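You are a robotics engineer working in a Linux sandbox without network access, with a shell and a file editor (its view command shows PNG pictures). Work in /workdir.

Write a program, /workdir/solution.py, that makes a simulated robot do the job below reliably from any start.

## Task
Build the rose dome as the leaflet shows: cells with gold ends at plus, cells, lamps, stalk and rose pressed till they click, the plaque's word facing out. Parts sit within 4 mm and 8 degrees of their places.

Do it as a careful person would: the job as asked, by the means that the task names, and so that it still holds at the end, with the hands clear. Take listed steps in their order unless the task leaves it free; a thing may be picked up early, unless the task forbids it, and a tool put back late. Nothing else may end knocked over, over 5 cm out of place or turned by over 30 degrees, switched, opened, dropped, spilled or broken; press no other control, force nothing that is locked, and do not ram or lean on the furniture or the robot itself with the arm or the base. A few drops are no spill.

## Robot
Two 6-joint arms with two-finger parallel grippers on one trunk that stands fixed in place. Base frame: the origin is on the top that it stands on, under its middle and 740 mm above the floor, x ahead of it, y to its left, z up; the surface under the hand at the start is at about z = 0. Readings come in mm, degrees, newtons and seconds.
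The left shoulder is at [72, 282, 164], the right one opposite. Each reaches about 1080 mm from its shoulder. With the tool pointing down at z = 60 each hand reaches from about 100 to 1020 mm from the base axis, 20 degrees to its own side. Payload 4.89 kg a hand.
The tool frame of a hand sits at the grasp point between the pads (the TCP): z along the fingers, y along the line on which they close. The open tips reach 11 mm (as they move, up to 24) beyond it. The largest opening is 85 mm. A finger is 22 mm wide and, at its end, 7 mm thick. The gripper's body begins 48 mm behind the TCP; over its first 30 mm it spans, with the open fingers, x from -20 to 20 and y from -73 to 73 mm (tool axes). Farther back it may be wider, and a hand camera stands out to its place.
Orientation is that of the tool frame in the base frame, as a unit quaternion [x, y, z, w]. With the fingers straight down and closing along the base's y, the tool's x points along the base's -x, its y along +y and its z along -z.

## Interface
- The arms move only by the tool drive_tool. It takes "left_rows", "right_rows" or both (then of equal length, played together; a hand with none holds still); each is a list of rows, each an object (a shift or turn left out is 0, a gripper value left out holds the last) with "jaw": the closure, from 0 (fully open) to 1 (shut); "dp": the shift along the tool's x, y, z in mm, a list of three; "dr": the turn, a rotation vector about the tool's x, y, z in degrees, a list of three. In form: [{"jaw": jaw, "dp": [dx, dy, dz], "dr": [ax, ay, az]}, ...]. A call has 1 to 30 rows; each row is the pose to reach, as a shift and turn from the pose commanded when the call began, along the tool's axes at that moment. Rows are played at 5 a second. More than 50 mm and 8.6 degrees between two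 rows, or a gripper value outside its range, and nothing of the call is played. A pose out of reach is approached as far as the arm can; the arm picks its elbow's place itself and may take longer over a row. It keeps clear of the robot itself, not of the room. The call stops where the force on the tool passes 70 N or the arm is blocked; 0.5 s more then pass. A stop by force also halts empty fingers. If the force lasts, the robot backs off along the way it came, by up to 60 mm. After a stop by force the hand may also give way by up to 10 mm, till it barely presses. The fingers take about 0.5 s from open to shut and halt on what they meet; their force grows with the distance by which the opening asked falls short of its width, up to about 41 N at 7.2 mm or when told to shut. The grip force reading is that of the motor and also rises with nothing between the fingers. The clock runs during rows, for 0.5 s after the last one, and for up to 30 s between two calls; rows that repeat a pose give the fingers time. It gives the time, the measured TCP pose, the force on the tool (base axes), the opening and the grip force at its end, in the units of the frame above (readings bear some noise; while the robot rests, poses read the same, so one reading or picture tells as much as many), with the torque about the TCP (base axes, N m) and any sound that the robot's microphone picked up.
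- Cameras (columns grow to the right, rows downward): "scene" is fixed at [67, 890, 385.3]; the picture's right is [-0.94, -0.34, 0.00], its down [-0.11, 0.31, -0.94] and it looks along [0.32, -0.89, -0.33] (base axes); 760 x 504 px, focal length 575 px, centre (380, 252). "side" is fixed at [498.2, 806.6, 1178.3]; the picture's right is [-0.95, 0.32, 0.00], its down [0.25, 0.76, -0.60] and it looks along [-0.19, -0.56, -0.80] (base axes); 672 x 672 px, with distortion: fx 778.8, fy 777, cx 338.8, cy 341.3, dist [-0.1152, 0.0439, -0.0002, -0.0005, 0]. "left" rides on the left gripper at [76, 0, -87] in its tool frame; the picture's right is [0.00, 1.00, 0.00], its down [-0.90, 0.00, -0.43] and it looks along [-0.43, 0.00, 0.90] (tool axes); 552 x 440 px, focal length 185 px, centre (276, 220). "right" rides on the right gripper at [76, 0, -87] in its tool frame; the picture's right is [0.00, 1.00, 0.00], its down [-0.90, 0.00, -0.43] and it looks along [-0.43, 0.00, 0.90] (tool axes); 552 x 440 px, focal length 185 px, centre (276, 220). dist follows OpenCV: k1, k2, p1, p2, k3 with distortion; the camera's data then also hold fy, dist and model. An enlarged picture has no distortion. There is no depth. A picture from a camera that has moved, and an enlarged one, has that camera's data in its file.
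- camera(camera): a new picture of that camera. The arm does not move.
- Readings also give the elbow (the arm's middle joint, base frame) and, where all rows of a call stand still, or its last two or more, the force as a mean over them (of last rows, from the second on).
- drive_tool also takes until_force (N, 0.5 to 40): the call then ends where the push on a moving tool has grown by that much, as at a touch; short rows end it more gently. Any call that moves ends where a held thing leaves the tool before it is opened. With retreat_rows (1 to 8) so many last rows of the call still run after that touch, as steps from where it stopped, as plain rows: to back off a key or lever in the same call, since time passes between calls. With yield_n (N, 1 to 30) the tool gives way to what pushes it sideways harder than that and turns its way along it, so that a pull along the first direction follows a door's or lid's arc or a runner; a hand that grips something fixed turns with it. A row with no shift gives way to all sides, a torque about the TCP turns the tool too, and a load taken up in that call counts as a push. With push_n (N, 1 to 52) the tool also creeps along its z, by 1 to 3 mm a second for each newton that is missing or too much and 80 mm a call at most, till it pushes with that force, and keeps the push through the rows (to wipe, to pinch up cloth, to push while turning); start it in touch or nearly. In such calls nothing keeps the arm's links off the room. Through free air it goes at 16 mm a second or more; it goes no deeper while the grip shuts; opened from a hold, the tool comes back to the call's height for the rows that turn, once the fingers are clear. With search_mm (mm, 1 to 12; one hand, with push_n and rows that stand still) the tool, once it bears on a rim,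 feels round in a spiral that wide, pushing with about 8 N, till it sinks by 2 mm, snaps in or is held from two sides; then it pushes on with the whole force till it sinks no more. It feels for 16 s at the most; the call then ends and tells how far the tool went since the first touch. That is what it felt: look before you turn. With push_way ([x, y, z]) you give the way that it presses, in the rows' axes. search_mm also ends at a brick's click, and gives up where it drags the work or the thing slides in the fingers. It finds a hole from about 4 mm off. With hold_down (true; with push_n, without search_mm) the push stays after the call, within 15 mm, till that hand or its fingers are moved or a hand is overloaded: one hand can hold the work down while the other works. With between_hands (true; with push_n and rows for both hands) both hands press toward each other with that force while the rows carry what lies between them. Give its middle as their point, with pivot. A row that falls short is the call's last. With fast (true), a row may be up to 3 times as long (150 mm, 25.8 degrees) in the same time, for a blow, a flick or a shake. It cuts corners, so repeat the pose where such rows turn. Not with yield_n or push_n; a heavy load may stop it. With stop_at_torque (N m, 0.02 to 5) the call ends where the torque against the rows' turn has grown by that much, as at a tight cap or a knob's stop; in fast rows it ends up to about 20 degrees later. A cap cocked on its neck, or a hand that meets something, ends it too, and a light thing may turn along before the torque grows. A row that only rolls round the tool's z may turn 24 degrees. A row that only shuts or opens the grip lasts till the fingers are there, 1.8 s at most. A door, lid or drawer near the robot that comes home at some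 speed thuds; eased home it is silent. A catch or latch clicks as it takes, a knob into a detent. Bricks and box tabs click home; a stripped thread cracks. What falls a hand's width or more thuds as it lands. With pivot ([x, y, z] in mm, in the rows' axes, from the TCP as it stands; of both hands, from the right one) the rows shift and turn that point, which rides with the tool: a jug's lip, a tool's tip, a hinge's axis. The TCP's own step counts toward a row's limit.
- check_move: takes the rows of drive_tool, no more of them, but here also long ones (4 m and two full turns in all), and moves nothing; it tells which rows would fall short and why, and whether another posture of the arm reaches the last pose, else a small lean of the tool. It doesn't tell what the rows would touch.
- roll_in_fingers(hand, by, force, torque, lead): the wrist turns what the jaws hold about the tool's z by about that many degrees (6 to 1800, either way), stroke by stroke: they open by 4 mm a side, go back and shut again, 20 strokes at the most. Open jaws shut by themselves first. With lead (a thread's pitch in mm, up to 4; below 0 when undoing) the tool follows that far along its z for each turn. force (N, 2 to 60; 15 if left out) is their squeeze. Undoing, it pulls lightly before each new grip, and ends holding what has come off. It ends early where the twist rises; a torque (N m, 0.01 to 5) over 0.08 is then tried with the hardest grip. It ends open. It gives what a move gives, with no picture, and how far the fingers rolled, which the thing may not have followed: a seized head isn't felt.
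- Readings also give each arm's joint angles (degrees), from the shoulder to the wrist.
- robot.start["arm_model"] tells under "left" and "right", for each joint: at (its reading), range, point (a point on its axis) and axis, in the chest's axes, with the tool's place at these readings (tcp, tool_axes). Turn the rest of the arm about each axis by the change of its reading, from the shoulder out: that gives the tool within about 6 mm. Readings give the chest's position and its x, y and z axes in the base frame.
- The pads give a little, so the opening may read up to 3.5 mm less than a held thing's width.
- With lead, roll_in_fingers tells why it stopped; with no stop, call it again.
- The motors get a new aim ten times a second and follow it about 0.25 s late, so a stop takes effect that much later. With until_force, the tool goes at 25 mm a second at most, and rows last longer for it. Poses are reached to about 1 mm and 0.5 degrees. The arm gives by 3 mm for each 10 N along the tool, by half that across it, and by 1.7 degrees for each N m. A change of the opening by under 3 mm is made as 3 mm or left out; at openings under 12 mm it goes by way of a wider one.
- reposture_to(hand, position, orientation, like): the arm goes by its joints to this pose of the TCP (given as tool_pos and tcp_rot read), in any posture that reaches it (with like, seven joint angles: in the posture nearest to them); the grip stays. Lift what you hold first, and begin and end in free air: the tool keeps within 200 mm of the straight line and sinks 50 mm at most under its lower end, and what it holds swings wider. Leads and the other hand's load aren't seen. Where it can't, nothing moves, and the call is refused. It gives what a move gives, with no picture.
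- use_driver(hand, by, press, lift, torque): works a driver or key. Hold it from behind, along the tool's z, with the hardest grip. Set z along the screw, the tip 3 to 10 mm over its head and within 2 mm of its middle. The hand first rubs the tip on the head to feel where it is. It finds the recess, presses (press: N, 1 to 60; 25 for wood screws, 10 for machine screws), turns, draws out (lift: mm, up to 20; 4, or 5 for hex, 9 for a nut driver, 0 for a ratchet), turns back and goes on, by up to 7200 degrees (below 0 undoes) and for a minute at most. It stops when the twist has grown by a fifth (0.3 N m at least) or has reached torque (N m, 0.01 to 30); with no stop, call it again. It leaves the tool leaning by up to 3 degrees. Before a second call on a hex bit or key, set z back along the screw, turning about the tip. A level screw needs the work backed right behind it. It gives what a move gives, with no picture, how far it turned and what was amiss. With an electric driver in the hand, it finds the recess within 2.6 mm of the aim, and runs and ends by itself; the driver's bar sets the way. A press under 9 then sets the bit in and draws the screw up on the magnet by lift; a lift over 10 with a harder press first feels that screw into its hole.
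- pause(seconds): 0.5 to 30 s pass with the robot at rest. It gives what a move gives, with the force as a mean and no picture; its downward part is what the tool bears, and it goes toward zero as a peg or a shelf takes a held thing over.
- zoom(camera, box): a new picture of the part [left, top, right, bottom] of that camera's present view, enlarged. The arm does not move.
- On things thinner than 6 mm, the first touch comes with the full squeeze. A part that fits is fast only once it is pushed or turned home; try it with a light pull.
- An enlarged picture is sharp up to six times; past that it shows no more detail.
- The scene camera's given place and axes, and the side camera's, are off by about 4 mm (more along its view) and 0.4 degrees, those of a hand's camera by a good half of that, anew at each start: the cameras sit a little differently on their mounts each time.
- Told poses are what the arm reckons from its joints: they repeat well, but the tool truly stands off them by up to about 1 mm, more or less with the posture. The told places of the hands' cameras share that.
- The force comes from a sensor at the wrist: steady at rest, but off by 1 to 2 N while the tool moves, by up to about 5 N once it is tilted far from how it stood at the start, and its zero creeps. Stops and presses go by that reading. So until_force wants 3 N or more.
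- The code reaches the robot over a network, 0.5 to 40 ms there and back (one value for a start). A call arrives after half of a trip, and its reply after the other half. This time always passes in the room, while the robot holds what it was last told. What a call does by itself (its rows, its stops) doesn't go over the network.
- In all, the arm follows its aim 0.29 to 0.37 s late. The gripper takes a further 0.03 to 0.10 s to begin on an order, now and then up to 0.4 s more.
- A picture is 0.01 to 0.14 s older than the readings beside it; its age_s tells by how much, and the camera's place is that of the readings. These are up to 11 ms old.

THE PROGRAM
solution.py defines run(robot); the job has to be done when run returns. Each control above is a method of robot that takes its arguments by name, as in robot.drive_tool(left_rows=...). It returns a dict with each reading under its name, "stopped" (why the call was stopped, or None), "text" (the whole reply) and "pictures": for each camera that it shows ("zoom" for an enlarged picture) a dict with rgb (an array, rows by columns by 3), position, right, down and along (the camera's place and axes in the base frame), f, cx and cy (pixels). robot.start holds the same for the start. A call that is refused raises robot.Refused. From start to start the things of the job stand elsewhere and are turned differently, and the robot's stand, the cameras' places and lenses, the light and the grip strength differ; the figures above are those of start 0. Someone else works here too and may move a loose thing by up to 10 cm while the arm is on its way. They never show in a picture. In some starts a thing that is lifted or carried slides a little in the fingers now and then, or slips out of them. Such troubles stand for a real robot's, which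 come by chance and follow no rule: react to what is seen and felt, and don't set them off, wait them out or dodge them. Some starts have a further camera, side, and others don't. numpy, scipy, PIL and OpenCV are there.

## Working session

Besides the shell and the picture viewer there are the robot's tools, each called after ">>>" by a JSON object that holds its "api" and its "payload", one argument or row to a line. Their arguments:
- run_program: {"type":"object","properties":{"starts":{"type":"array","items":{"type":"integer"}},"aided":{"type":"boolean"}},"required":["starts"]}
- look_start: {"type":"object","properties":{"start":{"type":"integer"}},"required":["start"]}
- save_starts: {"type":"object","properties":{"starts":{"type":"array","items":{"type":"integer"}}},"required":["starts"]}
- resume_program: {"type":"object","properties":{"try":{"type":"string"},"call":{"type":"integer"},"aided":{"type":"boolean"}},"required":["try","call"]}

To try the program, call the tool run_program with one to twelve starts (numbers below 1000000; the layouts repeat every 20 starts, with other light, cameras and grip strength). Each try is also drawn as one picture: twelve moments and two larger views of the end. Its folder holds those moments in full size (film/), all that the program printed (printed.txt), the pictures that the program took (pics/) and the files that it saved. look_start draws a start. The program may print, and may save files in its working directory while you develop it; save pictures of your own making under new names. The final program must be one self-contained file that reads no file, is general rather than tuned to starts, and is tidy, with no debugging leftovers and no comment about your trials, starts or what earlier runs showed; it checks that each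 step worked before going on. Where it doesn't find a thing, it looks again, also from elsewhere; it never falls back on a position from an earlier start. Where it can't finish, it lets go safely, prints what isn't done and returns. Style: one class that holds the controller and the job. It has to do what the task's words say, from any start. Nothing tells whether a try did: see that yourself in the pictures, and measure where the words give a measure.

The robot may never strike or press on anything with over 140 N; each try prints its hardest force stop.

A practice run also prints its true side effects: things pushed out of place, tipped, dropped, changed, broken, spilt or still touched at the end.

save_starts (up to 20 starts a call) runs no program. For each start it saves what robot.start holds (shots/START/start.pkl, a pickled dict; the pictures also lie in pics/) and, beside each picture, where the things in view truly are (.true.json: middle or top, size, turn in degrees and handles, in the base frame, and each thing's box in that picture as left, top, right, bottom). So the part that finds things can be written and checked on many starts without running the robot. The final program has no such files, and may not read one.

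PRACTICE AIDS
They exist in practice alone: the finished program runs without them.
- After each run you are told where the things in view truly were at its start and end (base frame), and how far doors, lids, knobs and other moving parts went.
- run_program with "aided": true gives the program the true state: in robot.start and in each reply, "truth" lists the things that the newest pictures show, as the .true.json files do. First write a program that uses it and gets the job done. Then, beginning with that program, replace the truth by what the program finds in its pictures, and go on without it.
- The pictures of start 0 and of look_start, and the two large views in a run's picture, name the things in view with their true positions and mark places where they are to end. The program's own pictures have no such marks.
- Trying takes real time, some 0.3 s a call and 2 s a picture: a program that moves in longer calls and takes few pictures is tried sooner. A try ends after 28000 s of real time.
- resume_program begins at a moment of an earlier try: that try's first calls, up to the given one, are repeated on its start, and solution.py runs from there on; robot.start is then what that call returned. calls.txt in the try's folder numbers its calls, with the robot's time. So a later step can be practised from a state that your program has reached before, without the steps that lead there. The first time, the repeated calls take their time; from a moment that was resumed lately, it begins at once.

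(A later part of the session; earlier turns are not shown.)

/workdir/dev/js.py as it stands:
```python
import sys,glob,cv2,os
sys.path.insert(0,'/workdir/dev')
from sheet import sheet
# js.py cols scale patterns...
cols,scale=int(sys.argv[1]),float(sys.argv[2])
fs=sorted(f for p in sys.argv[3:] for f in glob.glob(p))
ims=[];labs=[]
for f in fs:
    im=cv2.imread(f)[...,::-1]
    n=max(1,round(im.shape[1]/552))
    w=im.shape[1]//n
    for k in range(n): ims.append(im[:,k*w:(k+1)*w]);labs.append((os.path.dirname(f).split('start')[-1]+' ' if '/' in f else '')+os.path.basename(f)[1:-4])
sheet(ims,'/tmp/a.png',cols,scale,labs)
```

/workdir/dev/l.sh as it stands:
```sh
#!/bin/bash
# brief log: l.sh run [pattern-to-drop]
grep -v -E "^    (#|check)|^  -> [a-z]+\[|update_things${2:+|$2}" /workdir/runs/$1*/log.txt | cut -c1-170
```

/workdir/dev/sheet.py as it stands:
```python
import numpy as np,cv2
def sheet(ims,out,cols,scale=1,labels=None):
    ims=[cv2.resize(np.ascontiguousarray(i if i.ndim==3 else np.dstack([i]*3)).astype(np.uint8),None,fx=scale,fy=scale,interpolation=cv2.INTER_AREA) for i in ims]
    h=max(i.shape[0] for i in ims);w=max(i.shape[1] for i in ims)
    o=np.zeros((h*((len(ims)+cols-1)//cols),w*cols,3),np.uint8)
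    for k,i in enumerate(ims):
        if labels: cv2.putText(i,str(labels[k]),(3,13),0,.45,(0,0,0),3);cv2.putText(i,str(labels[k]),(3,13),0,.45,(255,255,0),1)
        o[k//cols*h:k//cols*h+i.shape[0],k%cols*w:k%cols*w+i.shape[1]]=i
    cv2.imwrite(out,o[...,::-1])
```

```bash
cd /workdir; dev/l.sh 028_start7 | sed -n 4,110p
```

```text
  #41 calibrate base sup 0.9 moved [-0.1  0.6  0. ] [ 0. -0. -0.] [305.2   0.8  15. ] err [-0.8  0.8  0. ] tilt 0.0/0 dyaw -0.5
#41 t66 r49 try_part cell 
  #60 examine cell sup 0.86 moved [-3.3  0.  -0. ] [ 0.  -3.4  0.4] [250.9 245.9  15.5] err [-0.1  0.9  0.5] tilt 90.7/11
  #60 examine cell sup 0.86 moved [-0.  0. -0.] [ 0.   0.  -4.4] [250.9 246.   15.6] err [-0.1  1.   0.6] tilt 90.7/11
#60 t87 r66 direct_grasp left cell  
  -> price 2.9 open 26 tilt 1 az 90
#62 t87 r67 pick left cell 
  #66 pick cell sup 0.85 moved [0. 0. 1.] [ 0.1 -0.1  0. ] [250.9 245.   15.5] err [-0.1 -0.   0.5] tilt 90.7/11
  trim [0.2, -0.17, -0.57] [0.2, 0.03, -0.47]
#72 t107 r80 insert left 
  #77 check_grip cell sup 0.56 moved [1.1 0.2 0.8] [0.  0.4 0.6] [268.9  25.7  42.9] err [-1.1  1.7 -0.1] tilt 90.0/11
  #78 refit_base base sup 0.83 moved [ 0.5  0.6 -0. ] [ 0. -0.  0.] [304.9   1.6  15. ] err [-1.1  1.6 -0. ] tilt 0.0/0 dyaw -0.5
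  trim [0.42, 0.09, 0.29] [-0.48, -0.31, -0.71]
  went_in cell touch 5.11 end 5.11 F 0.3 off [ 0.8 -0.3] True
#84 t125 r99 let_go left 
#87 t130 r103 press_from_above left cell 
  #89 refit_base base sup 0.8 moved [ 0.3 -0.7 -0. ] [ 0.  -0.  -0.2] [305.7   1.4  15. ] err [-0.3  1.4 -0. ] tilt 0.0/0 dyaw 0.3
  #97 refit_base base sup 0.8 moved [ 0.1  0.1 -0. ] [ 0. -0. -0.] [305.6   1.6  15. ] err [-0.4  1.6 -0. ] tilt 0.0/0 dyaw 0.3
  #98 confirm cell sup 0.76 moved [-0.1 -0.1  0.3] [ 0.2 -0.1  0.1] [270.9  24.3  13.6] err [-0.1  1.3 -0.4] tilt 89.9/11
#98 t143 r116 try_part cell 
  #117 examine cell sup 0.87 moved [-3.  -0.4  0.7] [ 0.1  1.1 -1.8] [250.8 336.1  15.5] err [-0.2  1.1  0.5] tilt 90.6/11
  #117 examine cell sup 0.86 moved [-0.  0. -0.] [0.1 0.1 0.6] [250.8 336.1  15.5] err [-0.2  1.1  0.5] tilt 90.6/11
#117 t166 r133 direct_grasp left cell  
  -> price 3.0 open 26 tilt 8 az 90
#119 t166 r134 pick left cell 
  #123 pick cell sup 0.84 moved [0. 0. 1.] [-0.1 -0.   0. ] [250.8 335.1  15.4] err [-0.2  0.1  0.4] tilt 90.6/11
  trim [0.44, -0.02, -0.33] [0.64, -0.52, 0.47]
#129 t186 r147 insert left 
  #134 check_grip cell sup 0.67 moved [0.5 0.5 1.4] [-0.  -0.   0.6] [317.   -4.5  42.3] err [-1.   1.5 -0.7] tilt 90.1/1
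  #135 refit_base base sup 0.82 moved [-0.1  0.  -0. ] [ 0. -0. -0.] [305.6   1.6  15. ] err [-0.4  1.6 -0. ] tilt 0.0/0 dyaw 0.3
  trim [0.15, 0.21, -0.17] [-0.05, 0.21, -0.07]
  went_in cell touch 9.97 end 9.97 F 0.3 off [ 1.5 -1.2] False
  #142 check_grip cell sup 0.75 moved [-0.3  0.1  0.1] [-0.  -0.7  0. ] [316.7  -6.   29.5] err [-0.3  1.  -1.5] tilt 90.8/1
  #143 refit_base base sup 0.83 moved [ 0.1  0.6 -0. ] [ 0.  0. -0.] [305.1   2.   15. ] err [-0.9  1.  -0. ] tilt 0.0/0 dyaw 0.2
  trim [-0.19, -0.21, -0.46] [0.01, -0.41, -0.16]
  went_in cell touch 11.66 end 11.66 F -0.2 off [ 0.9 -0.3] False
  #150 check_grip cell sup 0.72 moved [-0.2  0.1  0.2] [-0.  -0.1 -0. ] [316.4  -4.8  31.4] err [-0.6  1.2 -1.6] tilt 90.1/2
  #151 refit_base base sup 0.84 moved [-0.1  0.2 -0. ] [ 0. -0. -0.] [304.9   1.9  15. ] err [-1.1  0.9 -0. ] tilt 0.0/0 dyaw 0.2
  trim [-0.19, -0.01, 0.07] [-0.19, -0.01, 0.07]
  went_in cell touch 14.03 end 14.03 F 0.9 off [ 0.4 -0.1] False
  #156 check_grip cell sup 0.74 moved [-0.2  0.   0.2] [-0.  -0.2 -0. ] [315.5  -3.   33.1] err [-1.5  1.  -1.9] tilt 90.3/2
  #157 refit_base base sup 0.81 moved [ 0.   0.2 -0. ] [ 0.  0. -0.] [304.8   2.1  15. ] err [-1.2  1.1 -0. ] tilt 0.0/0 dyaw 0.2
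  trim [0.26, 0.27, 0.09] [0.46, 0.07, 0.29]
  went_in cell touch 13.91 end 13.91 F 0.8 off [-0.1 -0.4] False
  #164 check_grip cell sup 0.71 moved [-0.2 -0.   0.2] [-0.  -0.1 -0. ] [313.9  -3.5  33.4] err [-1.1  0.5 -1.6] tilt 90.1/2
  #165 refit_base base sup 0.86 moved [ 0.  -0.4 -0. ] [ 0. -0.  0.] [305.1   1.9  15. ] err [-0.9  0.9 -0. ] tilt 0.0/0 dyaw 0.2
  trim [0.09, 0.18, -0.13] [0.09, 0.18, -0.13]
  went_in cell touch 13.63 end 13.63 F 0.4 off [-0.1 -0.3] False
  #170 check_grip cell sup 0.68 moved [ 0.1 -0.  -0. ] [0.  0.4 0. ] [314.6  -4.9  33. ] err [-0.4  1.1 -2. ] tilt 89.6/2
  #171 refit_base base sup 0.84 moved [ 0.3  0.2 -0. ] [ 0.  0. -0.] [305.1   2.3  15. ] err [-0.9  1.3 -0. ] tilt 0.0/0 dyaw 0.2
  trim [-0.22, 0.28, 0.32] [0.48, -0.92, -0.68]
  went_in cell touch 10.58 end 10.58 F 0.6 off [0.4 0.1] False
  #178 check_grip cell sup 0.74 moved [-0.   0.  -0.1] [ 0.  -0.3 -0. ] [314.8  -4.7  30.3] err [-1.2  1.3 -1.7] tilt 90.3/2
  #179 refit_base base sup 0.85 moved [-0.1  0.8 -0. ] [ 0. -0.  0.] [304.3   2.6  15. ] err [-0.7  1.6 -0. ] tilt 0.0/0 dyaw 0.2
  trim [0.61, -0.15, -0.15] [0.61, -0.25, 0.25]
  went_in cell touch 10.05 end 10.05 F 0.4 off [-0. -0.] False
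  #186 check_grip cell sup 0.73 moved [-0.  0. -0.] [ 0. -0. -0.] [315.8  -3.8  29.8] err [-1.2  0.2 -1.2] tilt 90.0/2
  #187 refit_base base sup 0.79 moved [-0.2  0.2 -0. ] [0. 0. 0.] [304.    2.6  15. ] err [-1.   1.6 -0. ] tilt 0.0/0 dyaw 0.2
  trim [0.18, 0.48, -0.75] [-0.22, -0.62, -0.35]
  went_in cell touch 11.15 end 11.15 F 0.3 off [0.5 0. ] False
  #194 check_grip cell sup 0.75 moved [ 0. -0. -0.] [ 0.   0.1 -0. ] [316.5  -3.3  30.6] err [-0.5  0.7 -1.4] tilt 89.9/2
  #195 refit_base base sup 0.81 moved [ 0.1 -0.3 -0. ] [0. 0. 0.] [304.3   2.5  15. ] err [-0.7  1.5 -0. ] tilt 0.0/0 dyaw 0.3
  !! insert the cell does not go into its place
  !! try_part the cell does not go into its place
#195 t252 r221 recover 
#196 t254 r222 set_down left 
  -> price 2.5 open 26 tilt 0 az -0
#203 t262 r231 let_go left 24
#208 t270 r235 try_part cell 
  #224 examine cell sup 0.87 moved [-3.9 -0.1 -1.3] [-0.2  2.3  6.3] [387.5 265.1  15.2] err [-0.5  1.1  0.2] tilt 90.2/34
  #224 examine cell sup 0.85 moved [0. 0. 0.] [-0.   0.1  5.3] [387.5 265.1  15.2] err [-0.5  1.1  0.2] tilt 90.2/34
#224 t288 r248 direct_grasp left cell  
  -> price 2.5 open 26 tilt 0 az 0
#226 t288 r250 pick left cell 
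  #229 pick cell sup 0.84 moved [-0.   0.1 -0.6] [0.1 0.  0. ] [386.9 265.2  15.2] err [-1.1  1.2  0.2] tilt 90.2/34
  trim [-0.55, -0.0, -0.37] [-0.45, -0.3, -0.17]
#235 t305 r259 insert left 
  #239 check_grip cell sup 0.5 moved [0.  0.4 0.2] [ 0.  -1.2  0.3] [316.6  -4.7  43.8] err [-0.4  0.3  0.8] tilt 88.7/34
  #240 refit_base base sup 0.85 moved [-0.7 -0.2 -0. ] [0. 0. 0.] [304.1   1.8  15. ] err [-0.9  0.8 -0. ] tilt 0.0/0 dyaw 0.3
  trim [-0.06, 0.18, 0.56] [0.14, -0.52, -0.24]
  went_in cell touch 12.54 end 12.54 F 0.6 off [-0.3  0.1] False
  #247 check_grip cell sup 0.59 moved [-0.2  0.3  0.1] [0.  0.6 0.1] [316.4  -4.7  32.1] err [-0.6  0.3  0.1] tilt 90.4/34
  #248 refit_base base sup 0.85 moved [-0.1 -0.3 -0. ] [0. 0. 0.] [304.2   1.6  15. ] err [-0.8  0.6 -0. ] tilt 0.0/0 dyaw 0.3
  trim [0.48, 0.07, -0.75] [-0.62, -0.53, 0.45]
  went_in cell touch 11.65 end 11.65 F 0.1 off [ 0.5 -0.4] False
  #255 check_grip cell sup 0.61 moved [-0.1  0.1 -0.1] [ 0.   0.4 -0.1] [317.5  -5.9  31.3] err [-0.5  0.1  0.3] tilt 90.4/34
  #256 refit_base base sup 0.81 moved [-0.   0.1 -0. ] [0. 0. 0.] [304.1   1.7  15. ] err [-0.9  0.7 -0. ] tilt 0.0/0 dyaw 0.3
  trim [-0.35, 0.84, 0.12] [0.15, -0.46, 0.02]
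  went_in cell touch 13.38 end 13.38 F 0.4 off [-0.2  0.6] False
  #263 check_grip cell sup 0.66 moved [-0.3  0.1  0.3] [ 0.   0.3 -0.1] [316.9  -3.2  32.7] err [-0.1  0.8 -0.3] tilt 90.4/34
  #264 refit_base base sup 0.85 moved [ 0. -0. -0.] [ 0.  0. -0.] [304.2   1.7  15. ] err [-0.8  0.7 -0. ] tilt 0.0/0 dyaw 0.3
  trim [0.29, -0.16, -0.09] [-0.01, 1.14, -0.29]
  went_in cell touch 4.89 end 4.89 F 0.4 off [ 0.8 -1. ] True
#270 t340 r297 let_go left 
#273 t344 r300 press_from_above left cell 
  #275 refit_base base sup 0.86 moved [ 0.7  2.6 -0. ] [0.  0.  0.1] [302.4   3.7  15. ] err [-0.6  0.7 -0. ] tilt 0.0/0 dyaw 0.4
  #283 refit_base base sup 0.88 moved [-0.1  0.3 -0. ] [0. 0. 0.] [302.1   3.7  15. ] err [-0.9  0.7 -0. ] tilt 0.0/0 dyaw 0.4
  #284 confirm cell sup 0.85 moved [-0.1  0.   0.1] [ 0.3 -0.1  0.1] [314.3  -4.   13.6] err [-0.7  1.   0.6] tilt 89.9/20
#284 t358 r312 try_part deck 
  #299 examine deck sup 0.9 moved [-0.   0.2 -0.2] [0.2 0.1 0. ] [488.7 361.   16.9] err [-0.3  1.  -0.1] tilt 0.2/0 dyaw -0.1
  #299 examine deck sup 0.91 moved [ 0. -0.  0.] [ 0. -0.  0.] [488.7 361.   16.9] err [-0.3  1.  -0.1] tilt 0.2/0 dyaw -0.1
#299 t374 r323 direct_grasp left deck  
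  -> price 0.6 open 42 tilt 0 az -22
#301 t374 r324 pick left deck 
  #304 pick deck sup 0.95 moved [ 0.6  0.1 -0.1] [ 0.  -0.   0.1] [488.1 361.2  16.9] err [-0.9  1.2 -0.1] tilt 0.3/0 dyaw -0.0
  trim [-0.54, 0.44, -0.03] [-0.34, -0.56, -0.23]
#310 t389 r333 insert left 
```

```bash
cd /workdir; dev/l.sh 028_start7 | sed -n 111,200p | cut -c1-150 | grep -v -E "trim|refit_base"; awk '/#129 t186/,/#156 check/' runs/028_start7/log.txt | grep "^    #"
```

```text
  #314 check_grip deck sup 0.89 moved [-0.3  0.5  0. ] [-0.3 -0.1 -0.1] [289.5  11.6  62.8] err [-0.5  1.6 -0.2] tilt 0.3/1 dyaw -0.6
  went_in deck touch 5.93 end 5.93 F 0.8 off [-1.1  0.3] False
  #322 check_grip deck sup 0.89 moved [ 0.1  0.1 -0.1] [ 0.1  0.1 -0.2] [287.8  13.4  44.9] err [-1.2  1.4 -0.1] tilt 0.4/1 dyaw -0.4
  went_in deck touch 5.99 end 5.99 F 1.0 off [-0.3 -0.3] False
  #330 check_grip deck sup 0.9 moved [ 0.  0. -0.] [ 0.1  0.1 -0. ] [288.2  13.1  44.9] err [-0.8  1.1 -0.1] tilt 0.5/1 dyaw -0.4
  went_in deck touch 6.13 end 6.13 F 0.6 off [-0.   0.1] False
  #338 check_grip deck sup 0.85 moved [0. 0. 0.] [ 0.   0.2 -0. ] [288.8  14.9  44.8] err [-0.2  0.9 -0.2] tilt 0.2/0 dyaw -0.4
  went_in deck touch 5.62 end 5.62 F 0.7 off [-0.  -0.2] False
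  #346 check_grip deck sup 0.84 moved [0. 0. 0.] [0.  0.2 0.1] [287.9  14.2  44.6] err [-0.1  1.2 -0.4] tilt 0.4/0 dyaw -0.5
  went_in deck touch 5.91 end 5.91 F 1.0 off [ 0.2 -0.9] False
  #354 check_grip deck sup 0.89 moved [ 0.   0.  -0.1] [-0.   0.1 -0. ] [288.   11.5  44.7] err [-1.   1.5 -0.3] tilt 0.4/1 dyaw -0.5
  went_in deck touch 5.79 end 5.79 F 0.8 off [ 0.2 -0.1] False
  #362 check_grip deck sup 0.88 moved [ 0.   0.  -0.1] [0.  0.2 0. ] [288.9  11.8  45. ] err [-1.1  1.8  0. ] tilt 0.4/0 dyaw -0.5
  went_in deck touch -0.24 end -0.24 F 1.0 off [-0.2 -0.2] True
#368 t445 r393 let_go left 40
  #373 confirm deck sup 0.9 moved [-0.1  0.4 -0. ] [-0.  -0.2  0.5] [290.2  12.   33. ] err [-0.8  1.  -0. ] tilt 0.2/0 dyaw -0.1
#373 t450 r397 try_part lamp 
  #388 examine lamp sup 0.88 moved [-3.6  0.6 -0. ] [-0.4 -0.6 -0.1] [311.3 202.9  15.4] err [-0.7  0.9  0.4] tilt 90.5/90
  #388 examine lamp sup 0.9 moved [ 0. -0.  0.] [-0.  -0.1  0.1] [311.3 202.9  15.4] err [-0.7  0.9  0.4] tilt 90.4/90
#388 t466 r408 direct_grasp left lamp  
#388 t466 r408 direct_grasp right lamp  
  -> price 4.4 open 21 tilt 44 az 106
#394 t472 r413 pick right lamp 
  #398 pick lamp sup 0.9 moved [ 0.  -0.7 -0.5] [ 0. -0.  0.] [312.1 202.6  15.4] err [0.1 0.6 0.4] tilt 90.4/90
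#402 t489 r423 insert right 
  #406 check_grip lamp sup 0.38 moved [1.4 0.  1.3] [-0.   0.1  0. ] [272.3 -17.7  62.3] err [ 0.3 -0.7 -0.7] tilt 0.1/5
  went_in lamp touch 9.6 end 9.4 F 12.3 off [-0.5 -0.1] False
  #416 check_grip lamp sup 0.42 moved [-0.   0.   0.2] [-0.   0.9  0. ] [272.9 -18.5  50.4] err [-0.1 -0.5 -0.6] tilt 1.0/5
  went_in lamp touch 9.72 end 9.42 F 17.1 off [0.8 0.6] False
  #425 check_grip lamp sup 0.4 moved [-0.1  0.1  0.2] [-0.   0.8  0. ] [274.6 -16.7  49.7] err [ 0.6 -0.7 -0.3] tilt 0.8/5
  went_in lamp touch 9.42 end 9.12 F 16.2 off [0.8 0.8] False
  #434 check_grip lamp sup 0.51 moved [-0.   0.   0.1] [-0.   0.5  0. ] [274.  -15.1  50.2] err [ 0.  -0.1 -0.8] tilt 0.4/6
  went_in lamp touch 9.13 end 8.83 F 17.6 off [0.7 0.3] False
  #443 check_grip lamp sup 0.52 moved [-0.  0. -0.] [-0.   0.3  0. ] [272.8 -16.   50.3] err [-0.2 -0.  -0.7] tilt 0.2/6
  went_in lamp touch 9.46 end 9.06 F 17.4 off [0.8 0.6] False
  #452 check_grip lamp sup 0.56 moved [ 0.2  0.  -0.3] [-0.1  1.   0.1] [272.  -17.   50.6] err [-0.  -0.  -0.4] tilt 1.0/6
  went_in lamp touch 9.21 end 8.91 F 16.4 off [0.2 1.2] False
  #461 check_grip lamp sup 0.46 moved [ 0.   0.1 -0.1] [-0.   0.5  0. ] [273.5 -17.5  50. ] err [-0.5 -0.5 -1. ] tilt 0.5/7
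  went_in lamp touch 9.22 end 9.02 F 17.0 off [0.5 0.5] False
  #470 check_grip lamp sup 0.51 moved [ 0.   0.  -0.1] [-0.   0.3  0. ] [274.7 -17.1  49.9] err [-0.3 -0.1 -1.1] tilt 0.3/8
  went_in lamp touch 9.16 end 8.86 F 17.4 off [-0.2  0.1] False
  #480 check_grip lamp sup 0.51 moved [-0.1  0.  -0. ] [-0.   0.1  0. ] [274.5 -16.2  50.1] err [-0.5 -0.2 -0.9] tilt 0.2/8
  !! insert the lamp does not go into its place
  !! try_part the lamp does not go into its place
#481 t573 r531 recover 
#482 t575 r534 set_down right 
  -> price 2.4 open 26 tilt 60 az -90
#490 t589 r548 let_go right 24
#495 t598 r553 try_part lamp 
  #512 examine lamp sup 0.88 moved [ 3.8 -1.7 -1.3] [-0.2 -1.2 -0.5] [623.3 302.5   7.7] err [-0.7  0.5  0.7] tilt 90.8/90
  #512 examine lamp sup 0.89 moved [0. 0. 0.] [ 0.  -0.1  0.4] [623.3 302.5   7.7] err [-0.7  0.5  0.7] tilt 90.7/90
#512 t619 r567 direct_grasp left lamp  
  -> price 3.0 open 26 tilt 61 az 127
#514 t619 r569 pick left lamp 
  #518 pick lamp sup 0.88 moved [-0.  -0.1 -2.2] [ 0.3 -0.   0. ] [624.7 300.9   7.7] err [ 0.7 -1.1  0.7] tilt 90.7/90
#522 t637 r578 insert left 
    #132 l [333.6 101.7  92.7] F [ 0.4  0.7 -0.7] w 14.0 31.2  
    #133 l [317.4  -6.6  62.7] F [ 1.2 -0.2  0.5] w 14.0 31.4  
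    #136 l [316.5  -7.1  62.6] F [ 0.6 -0.1  0.8] w 14.0 32.1  
    #137 l [316.5  -7.1  50.6] F [0.6 0.  0.1] w 14.0 31.9  
    #138 l [316.3  -5.9  50.7] F [ 0.8 -0.1  0.5] w 14.0 31.6  
    #139 l [316.7  -7.1  50.5] F [ 0.8 -0.1  0.2] w 14.0 31.5  
    #140 l [318.1  -8.1  43.9] F [ 1.2 -1.   0.3] w 14.0 31.6  TOUCH
    #141 l [317.1  -7.9  50.2] F [ 0.6 -0.1 -0.5] w 14.0 31.8  
    #144 l [316.2  -6.1  51.1] F [ 1.1 -0.5 -0.5] w 14.0 32.0  
    #145 l [316.3  -6.2  51.1] F [ 1.2 -0.2 -0.3] w 14.0 31.6  
    #146 l [315.3  -6.6  49.9] F [ 0.8 -0.2 -0.3] w 14.0 31.6  
    #147 l [316.1  -6.   50.8] F [ 0.1 -0.2 -0.1] w 14.0 31.9  
    #148 l [317.   -6.7  45.8] F [ 0.9 -0.3 -0.2] w 14.0 32.4  TOUCH
    #149 l [316.9  -6.4  52. ] F [0.6 0.2 0. ] w 14.0 31.7  
    #152 l [316.1  -4.6  51.9] F [ 0.3  0.  -0.6] w 14.0 31.8  
    #153 l [316.2  -4.8  50.8] F [ 0.6  0.2 -0.4] w 14.0 32.0  
    #154 l [316.4  -4.9  48.4] F [ 1.2 -0.2  0.9] w 14.0 32.2  TOUCH
    #155 l [316.1  -4.8  54.5] F [ 0.9 -0.2 -0.1] w 14.0 31.5  
```

```bash
cd /workdir; cat > dev/quick.py <<'EOF'
import numpy as np
from scipy.spatial.transform import Rotation as Rot
np.set_printoptions(precision=1,suppress=True)
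class Q:
    def __init__(s,robot,h): s.r=robot;s.h=h;s.L=robot.start
    def R(s): return Rot.from_quat(s.L[s.h+'_tcp_rot']).as_matrix()
    def show(s,t,r):
        h=s.h;s.L=r;print(t,'t%.0f'%r['time'],r[h+'_tool_pos'],'F',r[h+'_contact_force'],'w',r[h+'_width'],r[h+'_finger_force'],(r['stopped'] or '')[:260],r.get('heard') or '',{k:v for k,v in r.items() if not k.startswith(('left_','right_','chest','left j','right j','stop','heard')) and k not in('text','pictures','time','truth')} or '');return r
    def go(s,**k): return s.r.drive_tool(**{(s.h+'_rows' if a=='rows' else a):b for a,b in k.items()})
    def jaw(s,w): return s.show('jaw%s'%w,s.go(rows=[dict(jaw=1-w/85)]*3))
    def by(s,d,n=2,**k):
        dp=s.R().T@np.array(d,float)
        return s.show('by%s'%np.array(d),s.go(rows=[dict(dp=list(dp*(i+1)/n)) for i in range(n)]+[dict(dp=list(dp))],**k))
    def search(s,push,mm,n=3):
        return s.show('search',s.go(rows=[dict(dp=[0,0,0])]*n,push_n=push,search_mm=mm,push_way=list(s.R().T@[0,0,-1.])))
    def truth(s,*names):
        T=[]
        for c in ('left','right','scene'):
            T=s.r.camera(camera=c)['truth']
            if all(any(n in t['name'] for t in T) for n in names): break
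        for t in T:
            if any(n in t['name'] for n in names): print('  T',t['name'],t['centre'],t['yaw'],t['tilt'])
EOF
cat dev/quick.py - > solution.py <<'EOF'
def run(robot):
    q=Q(robot,'right')
    q.by([0,0,-6],5,until_force=4)
    q.truth('lamp','base')
    r=q.search(30,4);print(r['text'][-600:])
    q.truth('lamp','base')
EOF
awk '/#402 t489/,/#416 check/' runs/028_start7/log.txt | cut -c1-120
```

```text
#402 t489 r423 insert right 
    #405 r [254.8 -26.4  83.8] F [-0.5  1.4  0.8] w 13.7 31.9  
  #406 check_grip lamp sup 0.38 moved [1.4 0.  1.3] [-0.   0.1  0. ] [272.3 -17.7  62.3] err [ 0.3 -0.7 -0.7] tilt 0.1/5
  #407 refit_base base sup 0.68 moved [ 0.6 -1.3 -0. ] [ 0.   0.  -0.6] [303.3   4.2  15. ] err [ 0.3  1.2 -0. ] tilt 0.
    #408 r [256.  -26.2  84.3] F [-0.2  1.5  0.8] w 13.7 32.3  
    #409 r [255.9 -26.2  69.3] F [-0.2  0.7  1. ] w 13.7 31.7  
    #410 r [255.2 -27.3  68.4] F [-0.4  0.7  1. ] w 13.7 31.5  
    #411 r [255.  -27.2  69.2] F [-0.1  0.6  0.8] w 13.7 31.4  
  trim [-0.78, -1.08, -0.4] [0.12, -0.08, -0.3]
    #412 r [255.  -27.2  65.5] F [-0.1  1.   1.7] w 13.7 32.2  TOUCH
    #413 r [254.8 -27.3  65.4] F [-0.8  0.5  6.5] w 13.7 32.0  
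    #414 r [254.6 -27.4  65.3] F [-0.7  0.5 12.3] w 13.7 31.5  
  went_in lamp touch 9.6 end 9.4 F 12.3 off [-0.5 -0.1] False
    #415 r [255.1 -27.4  71.8] F [-0.9  0.3  0.7] w 13.7 31.1  
  #416 check_grip lamp sup 0.42 moved [-0.   0.   0.2] [-0.   0.9  0. ] [272.9 -18.5  50.4] err [-0.1 -0.5 -0.6] tilt 1.
```

>>> {"api": "resume_program", "payload": {
  "try": "028_start7",
  "call": 411,
  "aided": true
}}

```text
start 7: the program ran to its end; ended at 509 s after 4 calls; force stops 0; side effects: dome deck is still touched; dome lamp0 is still touched; picture: runs/029_start7/film.png
truly, at the start (base frame, mm): dome base middle [306.0, 0.0, 15.0], turned 58.0 degrees; moss deck middle [489.0, 360.0, 17.0], turned 158.0 degrees; rose leaf collar middle [310.0, -313.0, 17.0], turned -112.0 degrees; brass plaque middle [249.0, -309.0, 22.0], turned -90.0 degrees; clear dome middle [440.0, -249.0, 88.0], turned -109.0 degrees; battery cell middle [251.0, 335.0, 15.0], turned -90.0 degrees; battery cell middle [251.0, 245.0, 15.0], turned -90.0 degrees; lamp plug middle [312.0, 202.0, 15.0], turned -164.0 degrees; lamp plug middle [512.0, 214.0, 15.0], turned -105.0 degrees; rose stalk middle [329.0, -195.0, 48.0], turned -90.0 degrees; velvet rose head middle [217.0, -189.0, 35.0], turned 111.0 degrees; rose dome leaflet middle [635.0, 5.0, 133.0], turned -90.0 degrees; rose dome parts board middle [360.0, 290.0, 10.0], turned -90.0 degrees; rose dome trimmings board middle [354.0, -270.0, 11.0], turned -90.0 degrees
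truly, at the end (base frame, mm): dome base middle [303.0, 3.0, 15.0], turned 58.0 degrees; moss deck middle [291.0, 11.0, 33.0], turned 58.0 degrees; rose leaf collar middle [310.0, -313.0, 17.0], turned -112.0 degrees; brass plaque middle [249.0, -309.0, 22.0], turned -90.0 degrees; clear dome middle [440.0, -249.0, 88.0], turned -109.0 degrees; battery cell middle [315.0, -5.0, 13.0], turned 57.0 degrees; battery cell middle [268.0, 25.0, 14.0], turned 58.0 degrees; lamp plug middle [272.0, -20.0, 35.0], turned 103.0 degrees; lamp plug middle [624.0, 302.0, 7.0], turned 40.0 degrees; rose stalk middle [329.0, -195.0, 48.0], turned -90.0 degrees; velvet rose head middle [217.0, -189.0, 35.0], turned 111.0 degrees; rose dome trimmings board middle [354.0, -270.0, 11.0], turned -90.0 degrees; rose dome parts board middle [360.0, 290.0, 10.0], turned -90.0 degrees; rose dome leaflet middle [635.0, 5.0, 133.0], turned -90.0 degrees
by[ 0  0 -6] t501 [255.2, -27.2, 65.7] F [-0.3, 1.0, 1.2] w 13.7 31.5 stopped in row 6 (right hand): the force on the tool changed by as much as was asked; the commanded pose now lies on the row's line, as far along as the tool got  
  T dome base [303.0, 3.0, 15.0] 57.0 0
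  T lamp plug [273.0, -18.0, 45.0] 101.0 5
  T lamp plug [624.0, 302.0, 7.0] 40.0 90
search t509 [252.4, -29.4, 51.2] F [0.5, 2.4, 3.7] w 13.7 31.8 stopped in row 3 (right hand): it sank and bears again, or is held from two sides; the commanded pose is now the measured one snap {'the right tool went since the first touch': [-2.4, -2.0, -14.3]}
 3.7]
right_mean force: [-1.07, 0.94, 11.09]
right_ft_torque: [-0.18, -0.06, -0.11]
right_width: 13.7
right_finger_force: 31.8
right_joint angles: [60.3, 34.3, 0.0, 150.4, 232.1, 116.4, 22.5]
right_elbow: [173.1, -207.9, 515.0]
right joints allow a turn about the tool's z of: [150.0, -190.0]
the right tool went since the first touch: [-2.4, -2.0, -14.3]
chest position: [-0.1, -0.0, 164.1]
chest axes: [[1.0, 0.0001, 0.0], [-0.0001, 1.0, 0.0], [0.0, 0.0, 1.0]]
heard: snap
stopped in row 3 (right hand): it sank and bears again, or is held from two sides; the commanded pose is now the measured one
  T dome base [303.0, 3.0, 15.0] 58.0 0
  T lamp plug [272.0, -20.0, 35.0] 103.0 3
  T lamp plug [624.0, 302.0, 7.0] 40.0 90
```

```bash
cd /workdir; python3 dev/js.py 3 0.8 'runs/028_start7/v0406*' 'runs/028_start7/v0407*' 'runs/028_start7/v0480*' 'runs/028_start7/v0134*' 'runs/028_start7/v0135*' 'runs/028_start7/v0398*'; dev/l.sh 028_start36 | grep -E "lamp|went_in|!!" | cut -c1-150 | head -60
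```

```text
  went_in cell touch 4.92 end 4.92 F -0.3 off [-0.3 -0.9] True
  went_in cell touch 4.88 end 4.88 F 0.4 off [ 0.1 -0.9] True
  went_in deck touch -0.17 end -0.17 F 0.5 off [-0.1 -0.5] True
#186 t253 r218 try_part lamp 
  #201 examine lamp sup 0.81 moved [-3.3 -0.7 -1.9] [-1.2 -1.1  0.4] [330.8 320.6  15. ] err [ 1.8  0.6 -0. ] tilt 88.4/90
  #201 examine lamp sup 0.84 moved [ 0.   0.1 -0. ] [ 0.3 -0.1 -0.2] [330.8 320.7  15. ] err [ 1.8  0.7 -0. ] tilt 88.3/90
  #201 examine lamp sup 0.11 moved [0.1 0.  0. ] [ 0.1 -0.6  0. ] [335.8 305.7   4.6] err [  6.8 -14.3 -10.4] tilt 87.5/90
#201 t271 r230 direct_grasp left lamp  
#203 t271 r231 pick left lamp 
  #206 pick lamp sup 0.88 moved [-0.2 -0.4 -2.5] [ 0. -0.  0.] [328.2 320.7  15.1] err [-0.8  0.7  0.1] tilt 88.3/90
  #214 check_grip lamp sup 0.54 moved [-0.5  0.1 -1. ] [ 0.3  1.7 -0.2] [366.3 -87.2  65.4] err [ 1.3 -0.2  0.4] tilt 1.5/2
  went_in lamp touch 9.94 end 9.74 F 15.1 off [-0.8  0.2] False
  #225 check_grip lamp sup 0.57 moved [ 0.3  0.1 -0.1] [ 0.3  2.1 -0.2] [366.1 -87.1  50.2] err [ 0.1 -0.1  0.2] tilt 1.9/1
  went_in lamp touch 9.74 end 9.54 F 14.3 off [0.2 0.9] False
  #236 check_grip lamp sup 0.58 moved [ 0.2  0.1 -0.1] [ 0.2  1.2 -0.2] [367.4 -86.7  49. ] err [ 0.4 -0.7 -0. ] tilt 1.0/2
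  went_in lamp touch 9.77 end 9.57 F 14.7 off [-0.4 -0.1] False
  #247 check_grip lamp sup 0.54 moved [ 0.2  0.  -0.2] [ 0.2  0.6 -0.1] [366.9 -85.6  49.9] err [-0.1  0.4 -0.1] tilt 0.4/3
  went_in lamp touch 9.87 end 9.67 F 15.5 off [-0.3 -0.2] False
  #258 check_grip lamp sup 0.56 moved [-0.  0. -0.] [ 0.1  0.2 -0.1] [366.  -87.   49.8] err [-0.   0.  -0.2] tilt 0.2/4
  went_in lamp touch 9.76 end 9.56 F 15.8 off [-0.5  0.2] False
  #269 check_grip lamp sup 0.55 moved [-0.  0. -0.] [ 0.1  0.1 -0.1] [366.3 -87.9  50.1] err [0.3 0.1 0.1] tilt 0.2/4
  went_in lamp touch 9.9 end 9.7 F 15.5 off [ 0.1 -0.5] False
  #280 check_grip lamp sup 0.58 moved [-0.1  0.   0. ] [ 0.1  0.  -0.1] [368.5 -89.4  50.2] err [ 0.5 -0.4  0.2] tilt 0.2/4
  went_in lamp touch 9.94 end 9.74 F 15.7 off [-1.  -0.2] False
  #291 check_grip lamp sup 0.56 moved [-0. -0. -0.] [ 0.1 -0.  -0.1] [368.5 -88.5  49.9] err [ 0.5 -0.5 -0.1] tilt 0.2/4
  went_in lamp touch 9.86 end 9.66 F 15.2 off [-0.4 -1. ] False
  #302 check_grip lamp sup 0.57 moved [-0. -0.  0.] [ 0.1  0.  -0.1] [368.6 -87.3  50.2] err [ 0.6 -0.3  0.2] tilt 0.1/4
  !! insert the lamp does not go into its place
  !! try_part the lamp does not go into its place
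#316 t404 r374 try_part lamp 
  #331 examine lamp sup 0.87 moved [-4.4  0.2 -2.3] [-1.3  1.4  0.2] [378.2 259.7  15. ] err [ 1.2  0.7 -0. ] tilt 89.4/90
  #331 examine lamp sup 0.88 moved [ 0.1 -0.   0. ] [-0.1 -0.2  0.3] [378.2 259.7  15. ] err [ 1.2  0.7 -0. ] tilt 89.5/90
#331 t419 r384 direct_grasp left lamp  
#333 t419 r385 pick left lamp 
  #336 pick lamp sup 0.8 moved [-0.1 -0.3 -3.2] [ 0. -0.  0.] [375.  259.4  15.1] err [-2.   0.4  0.1] tilt 89.4/90
  #344 check_grip lamp sup 0.63 moved [-1.   0.2 -0.8] [ 0.4  1.9 -0.2] [367.1 -88.3  65.6] err [ 1.1 -0.3 -0.4] tilt 1.7/1
  went_in lamp touch 9.48 end 9.28 F 15.0 off [0.  0.5] False
  #355 check_grip lamp sup 0.57 moved [ 0.1  0.1 -0. ] [ 0.3  0.9 -0.2] [367.4 -87.2  49.3] err [ 1.4 -0.2 -0.7] tilt 0.6/2
  went_in lamp touch 9.7 end 9.4 F 14.4 off [0.1 0.1] False
  #366 check_grip lamp sup 0.53 moved [ 0.3  0.  -0.3] [ 0.2  0.7 -0.1] [367.5 -87.2  49.9] err [ 0.5 -0.2 -0.1] tilt 0.6/3
  went_in lamp touch 9.68 end 9.48 F 15.0 off [-0.2 -0.5] False
  #377 check_grip lamp sup 0.55 moved [ 0.1  0.1 -0.1] [ 0.2  0.7 -0.1] [366.7 -86.3  49.8] err [ 0.7 -0.3 -0.2] tilt 0.5/3
  went_in lamp touch 9.59 end 9.39 F 14.4 off [ 0.  -0.4] False
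  #387 check_grip lamp sup 0.56 moved [ 0.1 -0.  -0.1] [ 0.2  0.1 -0.1] [366.1 -87.6  49.9] err [ 1.1  0.4 -0.1] tilt 0.1/4
  went_in lamp touch 9.48 end 9.38 F 15.4 off [-0.5 -0.2] False
  #398 check_grip lamp sup 0.57 moved [ 0.2 -0.  -0.2] [ 0.1  0.2 -0.1] [366.6 -88.4  49.8] err [ 0.6 -0.4 -0.2] tilt 0.1/4
  went_in lamp touch 9.73 end 9.53 F 15.3 off [-0.7 -0.3] False
  #409 check_grip lamp sup 0.59 moved [ 0.  0. -0.] [ 0.1  0.2 -0.1] [367.  -89.3  49.9] err [-0.  -0.3 -0.1] tilt 0.2/4
  went_in lamp touch 9.51 end 9.31 F 15.5 off [-0.5 -0.5] False
  #420 check_grip lamp sup 0.52 moved [-0.1  0.   0.1] [ 0.1  0.1 -0. ] [369.1 -89.   49.9] err [ 1.1  0.  -0.1] tilt 0.3/4
  went_in lamp touch 9.81 end 9.61 F 15.0 off [-0.4  0.6] False
  #431 check_grip lamp sup 0.52 moved [ 0.1 -0.  -0.1] [ 0.1  0.4 -0. ] [369.  -86.6  50.2] err [ 1.   0.4 -0.8] tilt 0.1/4
  !! insert the lamp does not go into its place
  !! try_part the lamp does not go into its place
#445 t551 r530 try_part lamp 
  #460 examine lamp sup 0.79 moved [-4.9  0.7 -2.5] [-0.5  1.9  0.4] [377.8 260.5  15.3] err [0.8 0.5 0.3] tilt 89.6/90
  #460 examine lamp sup 0.83 moved [0.2 0.  0. ] [ 0.1 -0.4 -0.6] [377.7 260.5  15.4] err [0.7 0.5 0.4] tilt 90.1/90
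#460 t566 r540 direct_grasp left lamp  
#462 t566 r541 pick left lamp 
  #465 pick lamp sup 0.9 moved [-0.1 -0.5 -2.5] [-0.1 -0.   0. ] [375.3 260.1  15.5] err [-1.7  0.1  0.5] tilt 90.1/90
```

View /tmp/a.png

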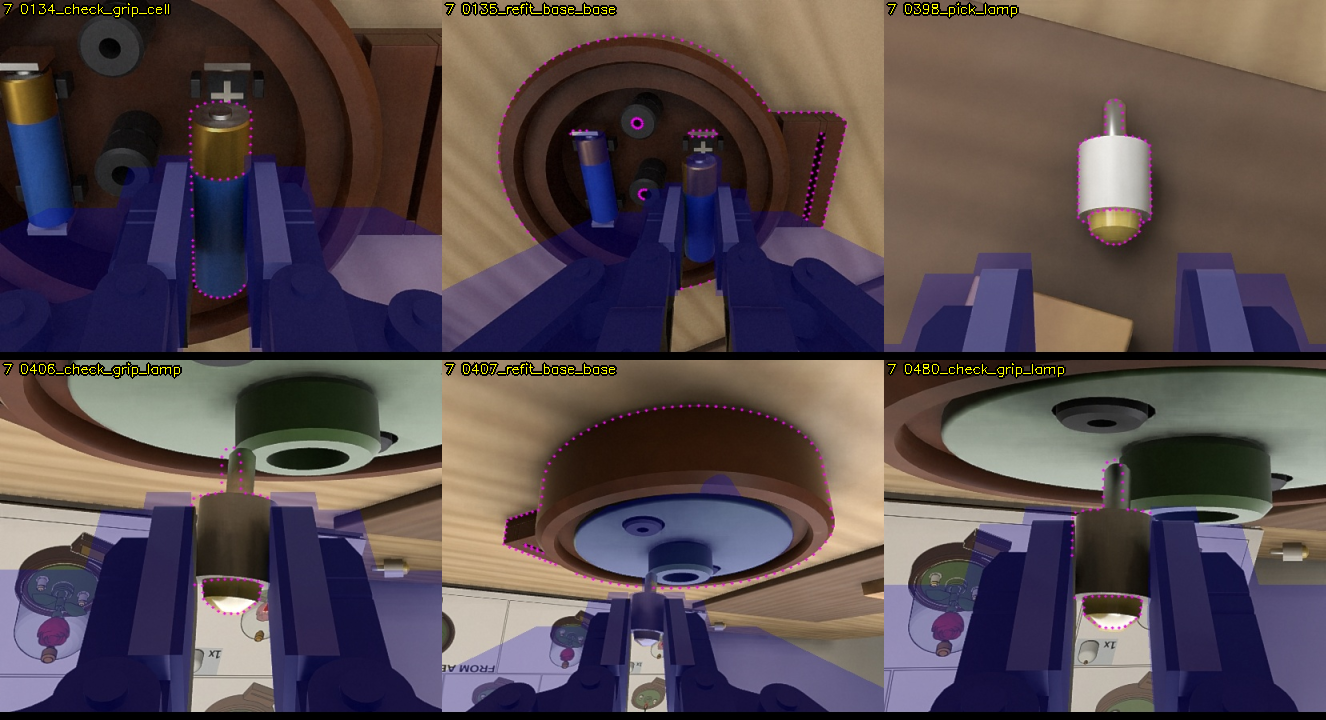

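```bash
cd /workdir; cat dev/quick.py - > solution.py <<'EOF'
def run(robot):
    q=Q(robot,'left')
    q.truth('cell','base')
    r=q.search(4,3);print(r['left_mean force'])
    q.truth('cell','base')
    q.by([0,0,3]);q.jaw(17.5);q.by([0,0,20],4)
    q.truth('cell','base')
EOF
grep -n -A7 "#314 check" runs/028_start7/log.txt | cut -c1-100
```

```text
263:  #314 check_grip deck sup 0.89 moved [-0.3  0.5  0. ] [-0.3 -0.1 -0.1] [289.5  11.6  62.8] err 
264-  #315 refit_base base sup 0.91 moved [ 0.4  0.4 -0. ] [0.  0.  0.1] [301.9   4.3  15. ] err [-1
265-    #316 l [290.7  11.6  84.9] F [ 0.5 -0.3 -0.3] w 30.2 31.8  
266-    #317 l [290.6  11.6  64.4] F [0.9 0.1 0.4] w 30.2 31.8  
267-    #318 l [290.6  11.6  64.4] F [0.7 0.2 0.4] w 30.2 31.7  
268-    #319 l [289.4  12.   64.4] F [0.7 0.2 0.5] w 30.2 32.1  
269-  trim [-0.27, 0.17, -0.13] [0.93, -0.23, -0.13]
270-    #320 l [289.2  12.1  61.2] F [ 0.8 -0.4  0.8] w 30.2 31.8  TOUCH
```

>>> {"api": "resume_program", "payload": {
  "try": "028_start7",
  "call": 154,
  "aided": true
}}

```text
start 7: the program ran to its end; ended at 228 s after 7 calls; force stops 0; side effects: none; picture: runs/030_start7/film.png
truly, at the start (base frame, mm): dome base middle [306.0, 0.0, 15.0], turned 58.0 degrees; moss deck middle [489.0, 360.0, 17.0], turned 158.0 degrees; rose leaf collar middle [310.0, -313.0, 17.0], turned -112.0 degrees; brass plaque middle [249.0, -309.0, 22.0], turned -90.0 degrees; clear dome middle [440.0, -249.0, 88.0], turned -109.0 degrees; battery cell middle [251.0, 335.0, 15.0], turned -90.0 degrees; battery cell middle [251.0, 245.0, 15.0], turned -90.0 degrees; lamp plug middle [312.0, 202.0, 15.0], turned -164.0 degrees; lamp plug middle [512.0, 214.0, 15.0], turned -105.0 degrees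; rose stalk middle [329.0, -195.0, 48.0], turned -90.0 degrees; velvet rose head middle [217.0, -189.0, 35.0], turned 111.0 degrees; rose dome leaflet middle [635.0, 5.0, 133.0], turned -90.0 degrees; rose dome parts board middle [360.0, 290.0, 10.0], turned -90.0 degrees; rose dome trimmings board middle [354.0, -270.0, 11.0], turned -90.0 degrees
truly, at the end (base frame, mm): dome base middle [302.0, 4.0, 15.0], turned 57.0 degrees; moss deck middle [489.0, 360.0, 17.0], turned 158.0 degrees; rose leaf collar middle [310.0, -313.0, 17.0], turned -112.0 degrees; brass plaque middle [249.0, -309.0, 22.0], turned -90.0 degrees; clear dome middle [440.0, -249.0, 88.0], turned -109.0 degrees; battery cell middle [315.0, -5.0, 19.0], turned 58.0 degrees; battery cell middle [267.0, 26.0, 14.0], turned 58.0 degrees; lamp plug middle [312.0, 202.0, 15.0], turned -164.0 degrees; lamp plug middle [624.0, 302.0, 7.0], turned 40.0 degrees; rose stalk middle [329.0, -195.0, 48.0], turned -90.0 degrees; velvet rose head middle [217.0, -189.0, 35.0], turned 111.0 degrees; rose dome trimmings board middle [354.0, -270.0, 11.0], turned -90.0 degrees; rose dome parts board middle [360.0, 290.0, 10.0], turned -90.0 degrees; rose dome leaflet middle [635.0, 5.0, 133.0], turned -90.0 degrees
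  T dome base [306.0, 1.0, 15.0] 57.0 0
  T battery cell [317.0, -4.0, 29.0] 58.0 2
  T battery cell [271.0, 23.0, 14.0] 58.0 11
search t224 [315.1, -6.3, 38.0] F [0.8, -0.1, 1.2] w 14.0 31.9 stopped in row 3 (left hand): it sank and bears again, or is held from two sides; the commanded pose is now the measured one  {'the left tool went since the first touch': [-1.4, -1.5, -10.5]}
[0.78, -0.78, 3.64]
  T dome base [303.0, 3.0, 15.0] 57.0 0
  T battery cell [316.0, -5.0, 19.0] 58.0 4
  T battery cell [268.0, 25.0, 14.0] 58.0 11
by[0 0 3] t226 [315.0, -6.4, 40.9] F [0.5, 0.1, -0.6] w 14.0 32.0   
jaw17.5 t227 [315.1, -6.4, 41.1] F [1.2, 0.4, 0.7] w 16.9 0.0   
by[ 0  0 20] t228 [315.0, -6.3, 60.8] F [0.4, -0.3, -0.5] w 17.6 0.1   
  T dome base [302.0, 4.0, 15.0] 57.0 0
  T battery cell [315.0, -5.0, 19.0] 58.0 8
  T battery cell [267.0, 26.0, 14.0] 58.0 11
```

```bash
cd /workdir; awk '/#522 t637/,0' runs/028_start7/log.txt | grep -v -E "trim|check:" | cut -c1-330 | head -42; awk '/#465 pick/,0' runs/028_start36/log.txt | grep -E "went_in|confirm|examine|  -> |!!|press" | cut -c1-250 | head -24
```

```text
#522 t637 r578 insert left 
    #525 l [321.2   8.5 123.4] F [ 2.3  0.7 -0.1] w 13.7 31.4  
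    #526 l [255.7 -12.5  84.8] F [2.  0.9 0.1] w 13.7 31.3  
  #527 check_grip lamp sup 0.59 moved [-0.1  0.1 -0.3] [ 0.3  1.6 -0.2] [271.7 -18.   65.1] err [-0.3 -0.   0.1] tilt 1.4/1
  #528 refit_base base sup 0.79 moved [-2.1 -0.6 -0. ] [0.  0.  0.3] [303.5   3.4  15. ] err [ 0.5  0.4 -0. ] tilt 0.0/0 dyaw -0.8
    #529 l [254.1 -15.5  84.8] F [ 2.   1.2 -0.3] w 13.7 32.3  
    #530 l [254.9 -15.4  67. ] F [1.8 0.4 0.1] w 13.7 31.9  
    #531 l [255.1 -15.1  60.8] F [ 2.5  0.1 -0.9] w 13.7 31.7  TOUCH
    #532 l [255.1 -15.1  60.8] F [2.  1.  2.7] w 13.7 31.6  
    #533 l [254.8 -15.3  60.2] F [1.9 1.6 6.4] w 13.7 31.9  
    #534 l [254.8 -15.   59.2] F [1.6 2.8 9.6] w 13.7 31.4  
    #535 l [254.6 -15.1  58.6] F [ 1.   2.8 12.2] w 13.7 32.1  
    #536 l [254.6 -15.2  57.5] F [ 1.2  3.4 16.7] w 13.7 31.6  
    #537 l [254.7 -15.4  55.1] F [ 1.3  2.8 14.9] w 13.7 31.6  
    #538 l [254.7 -15.4  54.6] F [ 1.1  3.4 17.1] w 13.7 31.5 snap 
  went_in lamp touch 6.56 end 0.36 F 17.1 off [-1.2 -1.8] True
#538 t659 r606 let_go left 22
    #539 l [255.  -15.5  54.8] F [2.3 0.8 3.9] w 13.7 32.2  
    #540 l [254.5 -15.2  54.4] F [0.5 1.5 4.6] w 22.3 0.9  
    #541 l [232.5  -7.2  91.3] F [ 2.   0.4 -0.7] w 22.3 0.1  
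  #542 refit_base base sup 0.73 moved [-0.8 -0.7 -0. ] [ 0.  0. -0.] [303.7   2.3  15. ] err [ 0.7 -0.7 -0. ] tilt 0.0/0 dyaw -1.9
  #543 confirm lamp sup 0.63 moved [-0.  -1.3  0.2] [ 0.7 -0.5  0. ] [273.6 -21.   34.7] err [ 1.6  0.  -1.3] tilt 0.9/1
#543 t664 r614 try_part lamp 
#549 t668 r618 update_things left 
  -> dome[ 440 -245  161]0.64 rose[ 215 -184   38]0.90 collar[ 310 -310   15]0.89 stalk[ 330 -188   44]0.85 lamp[562 781  11]0.30 plaque[ 248 -305   27]0.95
  #559 examine lamp sup 0.12 moved [-2.1 14.8  5.2] [50.9 -0.5 -1.3] [557.8 782.1  13.6] err [285.8 803.1 -22.4] tilt 89.4/1
  !! try_part the lamp is not where it seemed to be
#559 t684 r626 recover 
#561 t687 r628 try_part lamp 
#568 t694 r633 update_things left 
  -> dome[ 440 -245  161]0.64 rose[ 215 -184   38]0.90 collar[ 310 -310   15]0.89 stalk[ 330 -188   44]0.85 lamp[554 778  11]0.22 plaque[ 248 -305   27]0.95
  #578 examine lamp sup 0.12 moved [-1.7  5.   0.2] [ 3.8 -0.5 -0.1] [551.6 781.9  13. ] err [279.6 802.9 -23. ] tilt 89.7/1
  !! try_part the lamp is not where it seemed to be
#578 t709 r642 recover 
#580 t712 r643 try_part lamp 
#587 t720 r648 update_things left 
  -> dome[ 440 -245  161]0.64 rose[ 215 -184   38]0.90 collar[ 310 -310   15]0.89 stalk[ 330 -188   44]0.85 lamp[ 94 478  11]0.23 plaque[ 248 -305   27]0.95
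  !! try_part the lamp is not where it seemed to be
#587 t720 r649 recover 
#587 t720 r649 try_part lamp 
#593 t722 r651 update_things left 
  -> dome[ 440 -245  161]0.64 rose[ 215 -184   38]0.90 collar[ 310 -310   15]0.89 stalk[ 330 -188   44]0.85 lamp[ 95 478  11]0.22 plaque[ 248 -305   27]0.95
  went_in lamp touch 9.79 end 9.59 F 14.3 off [-0.6  0.1] False
  went_in lamp touch 9.7 end 9.5 F 13.8 off [-0.4 -0. ] False
  went_in lamp touch 9.67 end 9.47 F 14.1 off [-1.8  0.6] False
  went_in lamp touch 9.94 end 9.74 F 14.4 off [-2.   0.2] False
  went_in lamp touch 9.59 end 9.39 F 14.3 off [-2.1  0.3] False
  went_in lamp touch 9.89 end 9.69 F 15.1 off [-1.8  0.2] False
  went_in lamp touch 9.77 end 9.57 F 14.6 off [-2.2  0.7] False
  went_in lamp touch 9.95 end 9.75 F 14.9 off [-2.   0.2] False
  !! insert the lamp does not go into its place
  !! try_part the lamp does not go into its place
  -> price 2.5 open 26 tilt 60 az -0
  -> dome[ 440 -377  158]0.61 rose[ 247 -235   37]0.84 collar[ 439 -233   14]0.91 stalk[ 336 -263   44]0.91 lamp[381 260  11]0.86 lamp[429 735  11]0.42 plaque[ 252 -378   27]0.85
  #578 examine lamp sup 0.09 moved [ 9.5 -7.4 -0.4] [-19.1   0.2  -0.4] [432.6 735.5   1.5] err [132.6 431.5 -13.5] tilt 90.0/90
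  !! try_part the lamp is not where it seemed to be
  -> dome[ 440 -377  158]0.61 rose[ 247 -235   37]0.84 collar[ 439 -233   14]0.91 stalk[ 336 -263   44]0.91 lamp[381 261  11]0.87 lamp[429 737  11]0.27 plaque[ 252 -378   27]0.85
  #596 examine lamp sup 0.81 moved [-4.3 -0.2 -2.4] [-1.6  1.  -0.2] [376.8 261.1  15. ] err [ 1.8  1.1 -0. ] tilt 88.3/90
  #596 examine lamp sup 0.82 moved [ 0.2 -0.  -0. ] [-0.1 -0.6  0.1] [376.8 261.1  15. ] err [ 1.8  1.1 -0. ] tilt 88.6/90
  -> price 2.5 open 26 tilt 59 az -0
  went_in lamp touch 7.61 end 3.71 F 46.4 off [-2.2 -0.3] True
#628 t773 r759 press_from_above left lamp 
  #646 confirm lamp sup 0.92 moved [ 0.2 -0.1  0. ] [ 0.1 -0.9 -0. ] [365.9 -88.8  34.5] err [ 0.9  0.2 -0.5] tilt 0.9/2
  -> dome[ 440 -377  158]0.61 rose[ 247 -235   37]0.84 collar[ 439 -233   14]0.91 stalk[ 336 -263   44]0.91 lamp[428 735  11]0.26 plaque[ 252 -378   27]0.85
  #662 examine lamp sup 0.08 moved [ 8.5 -5.2  0.8] [-14.4   0.   -0.3] [430.3 735.7   2.5] err [130.3 431.7 -12.5] tilt 90.0/90
  !! try_part the lamp is not where it seemed to be
```

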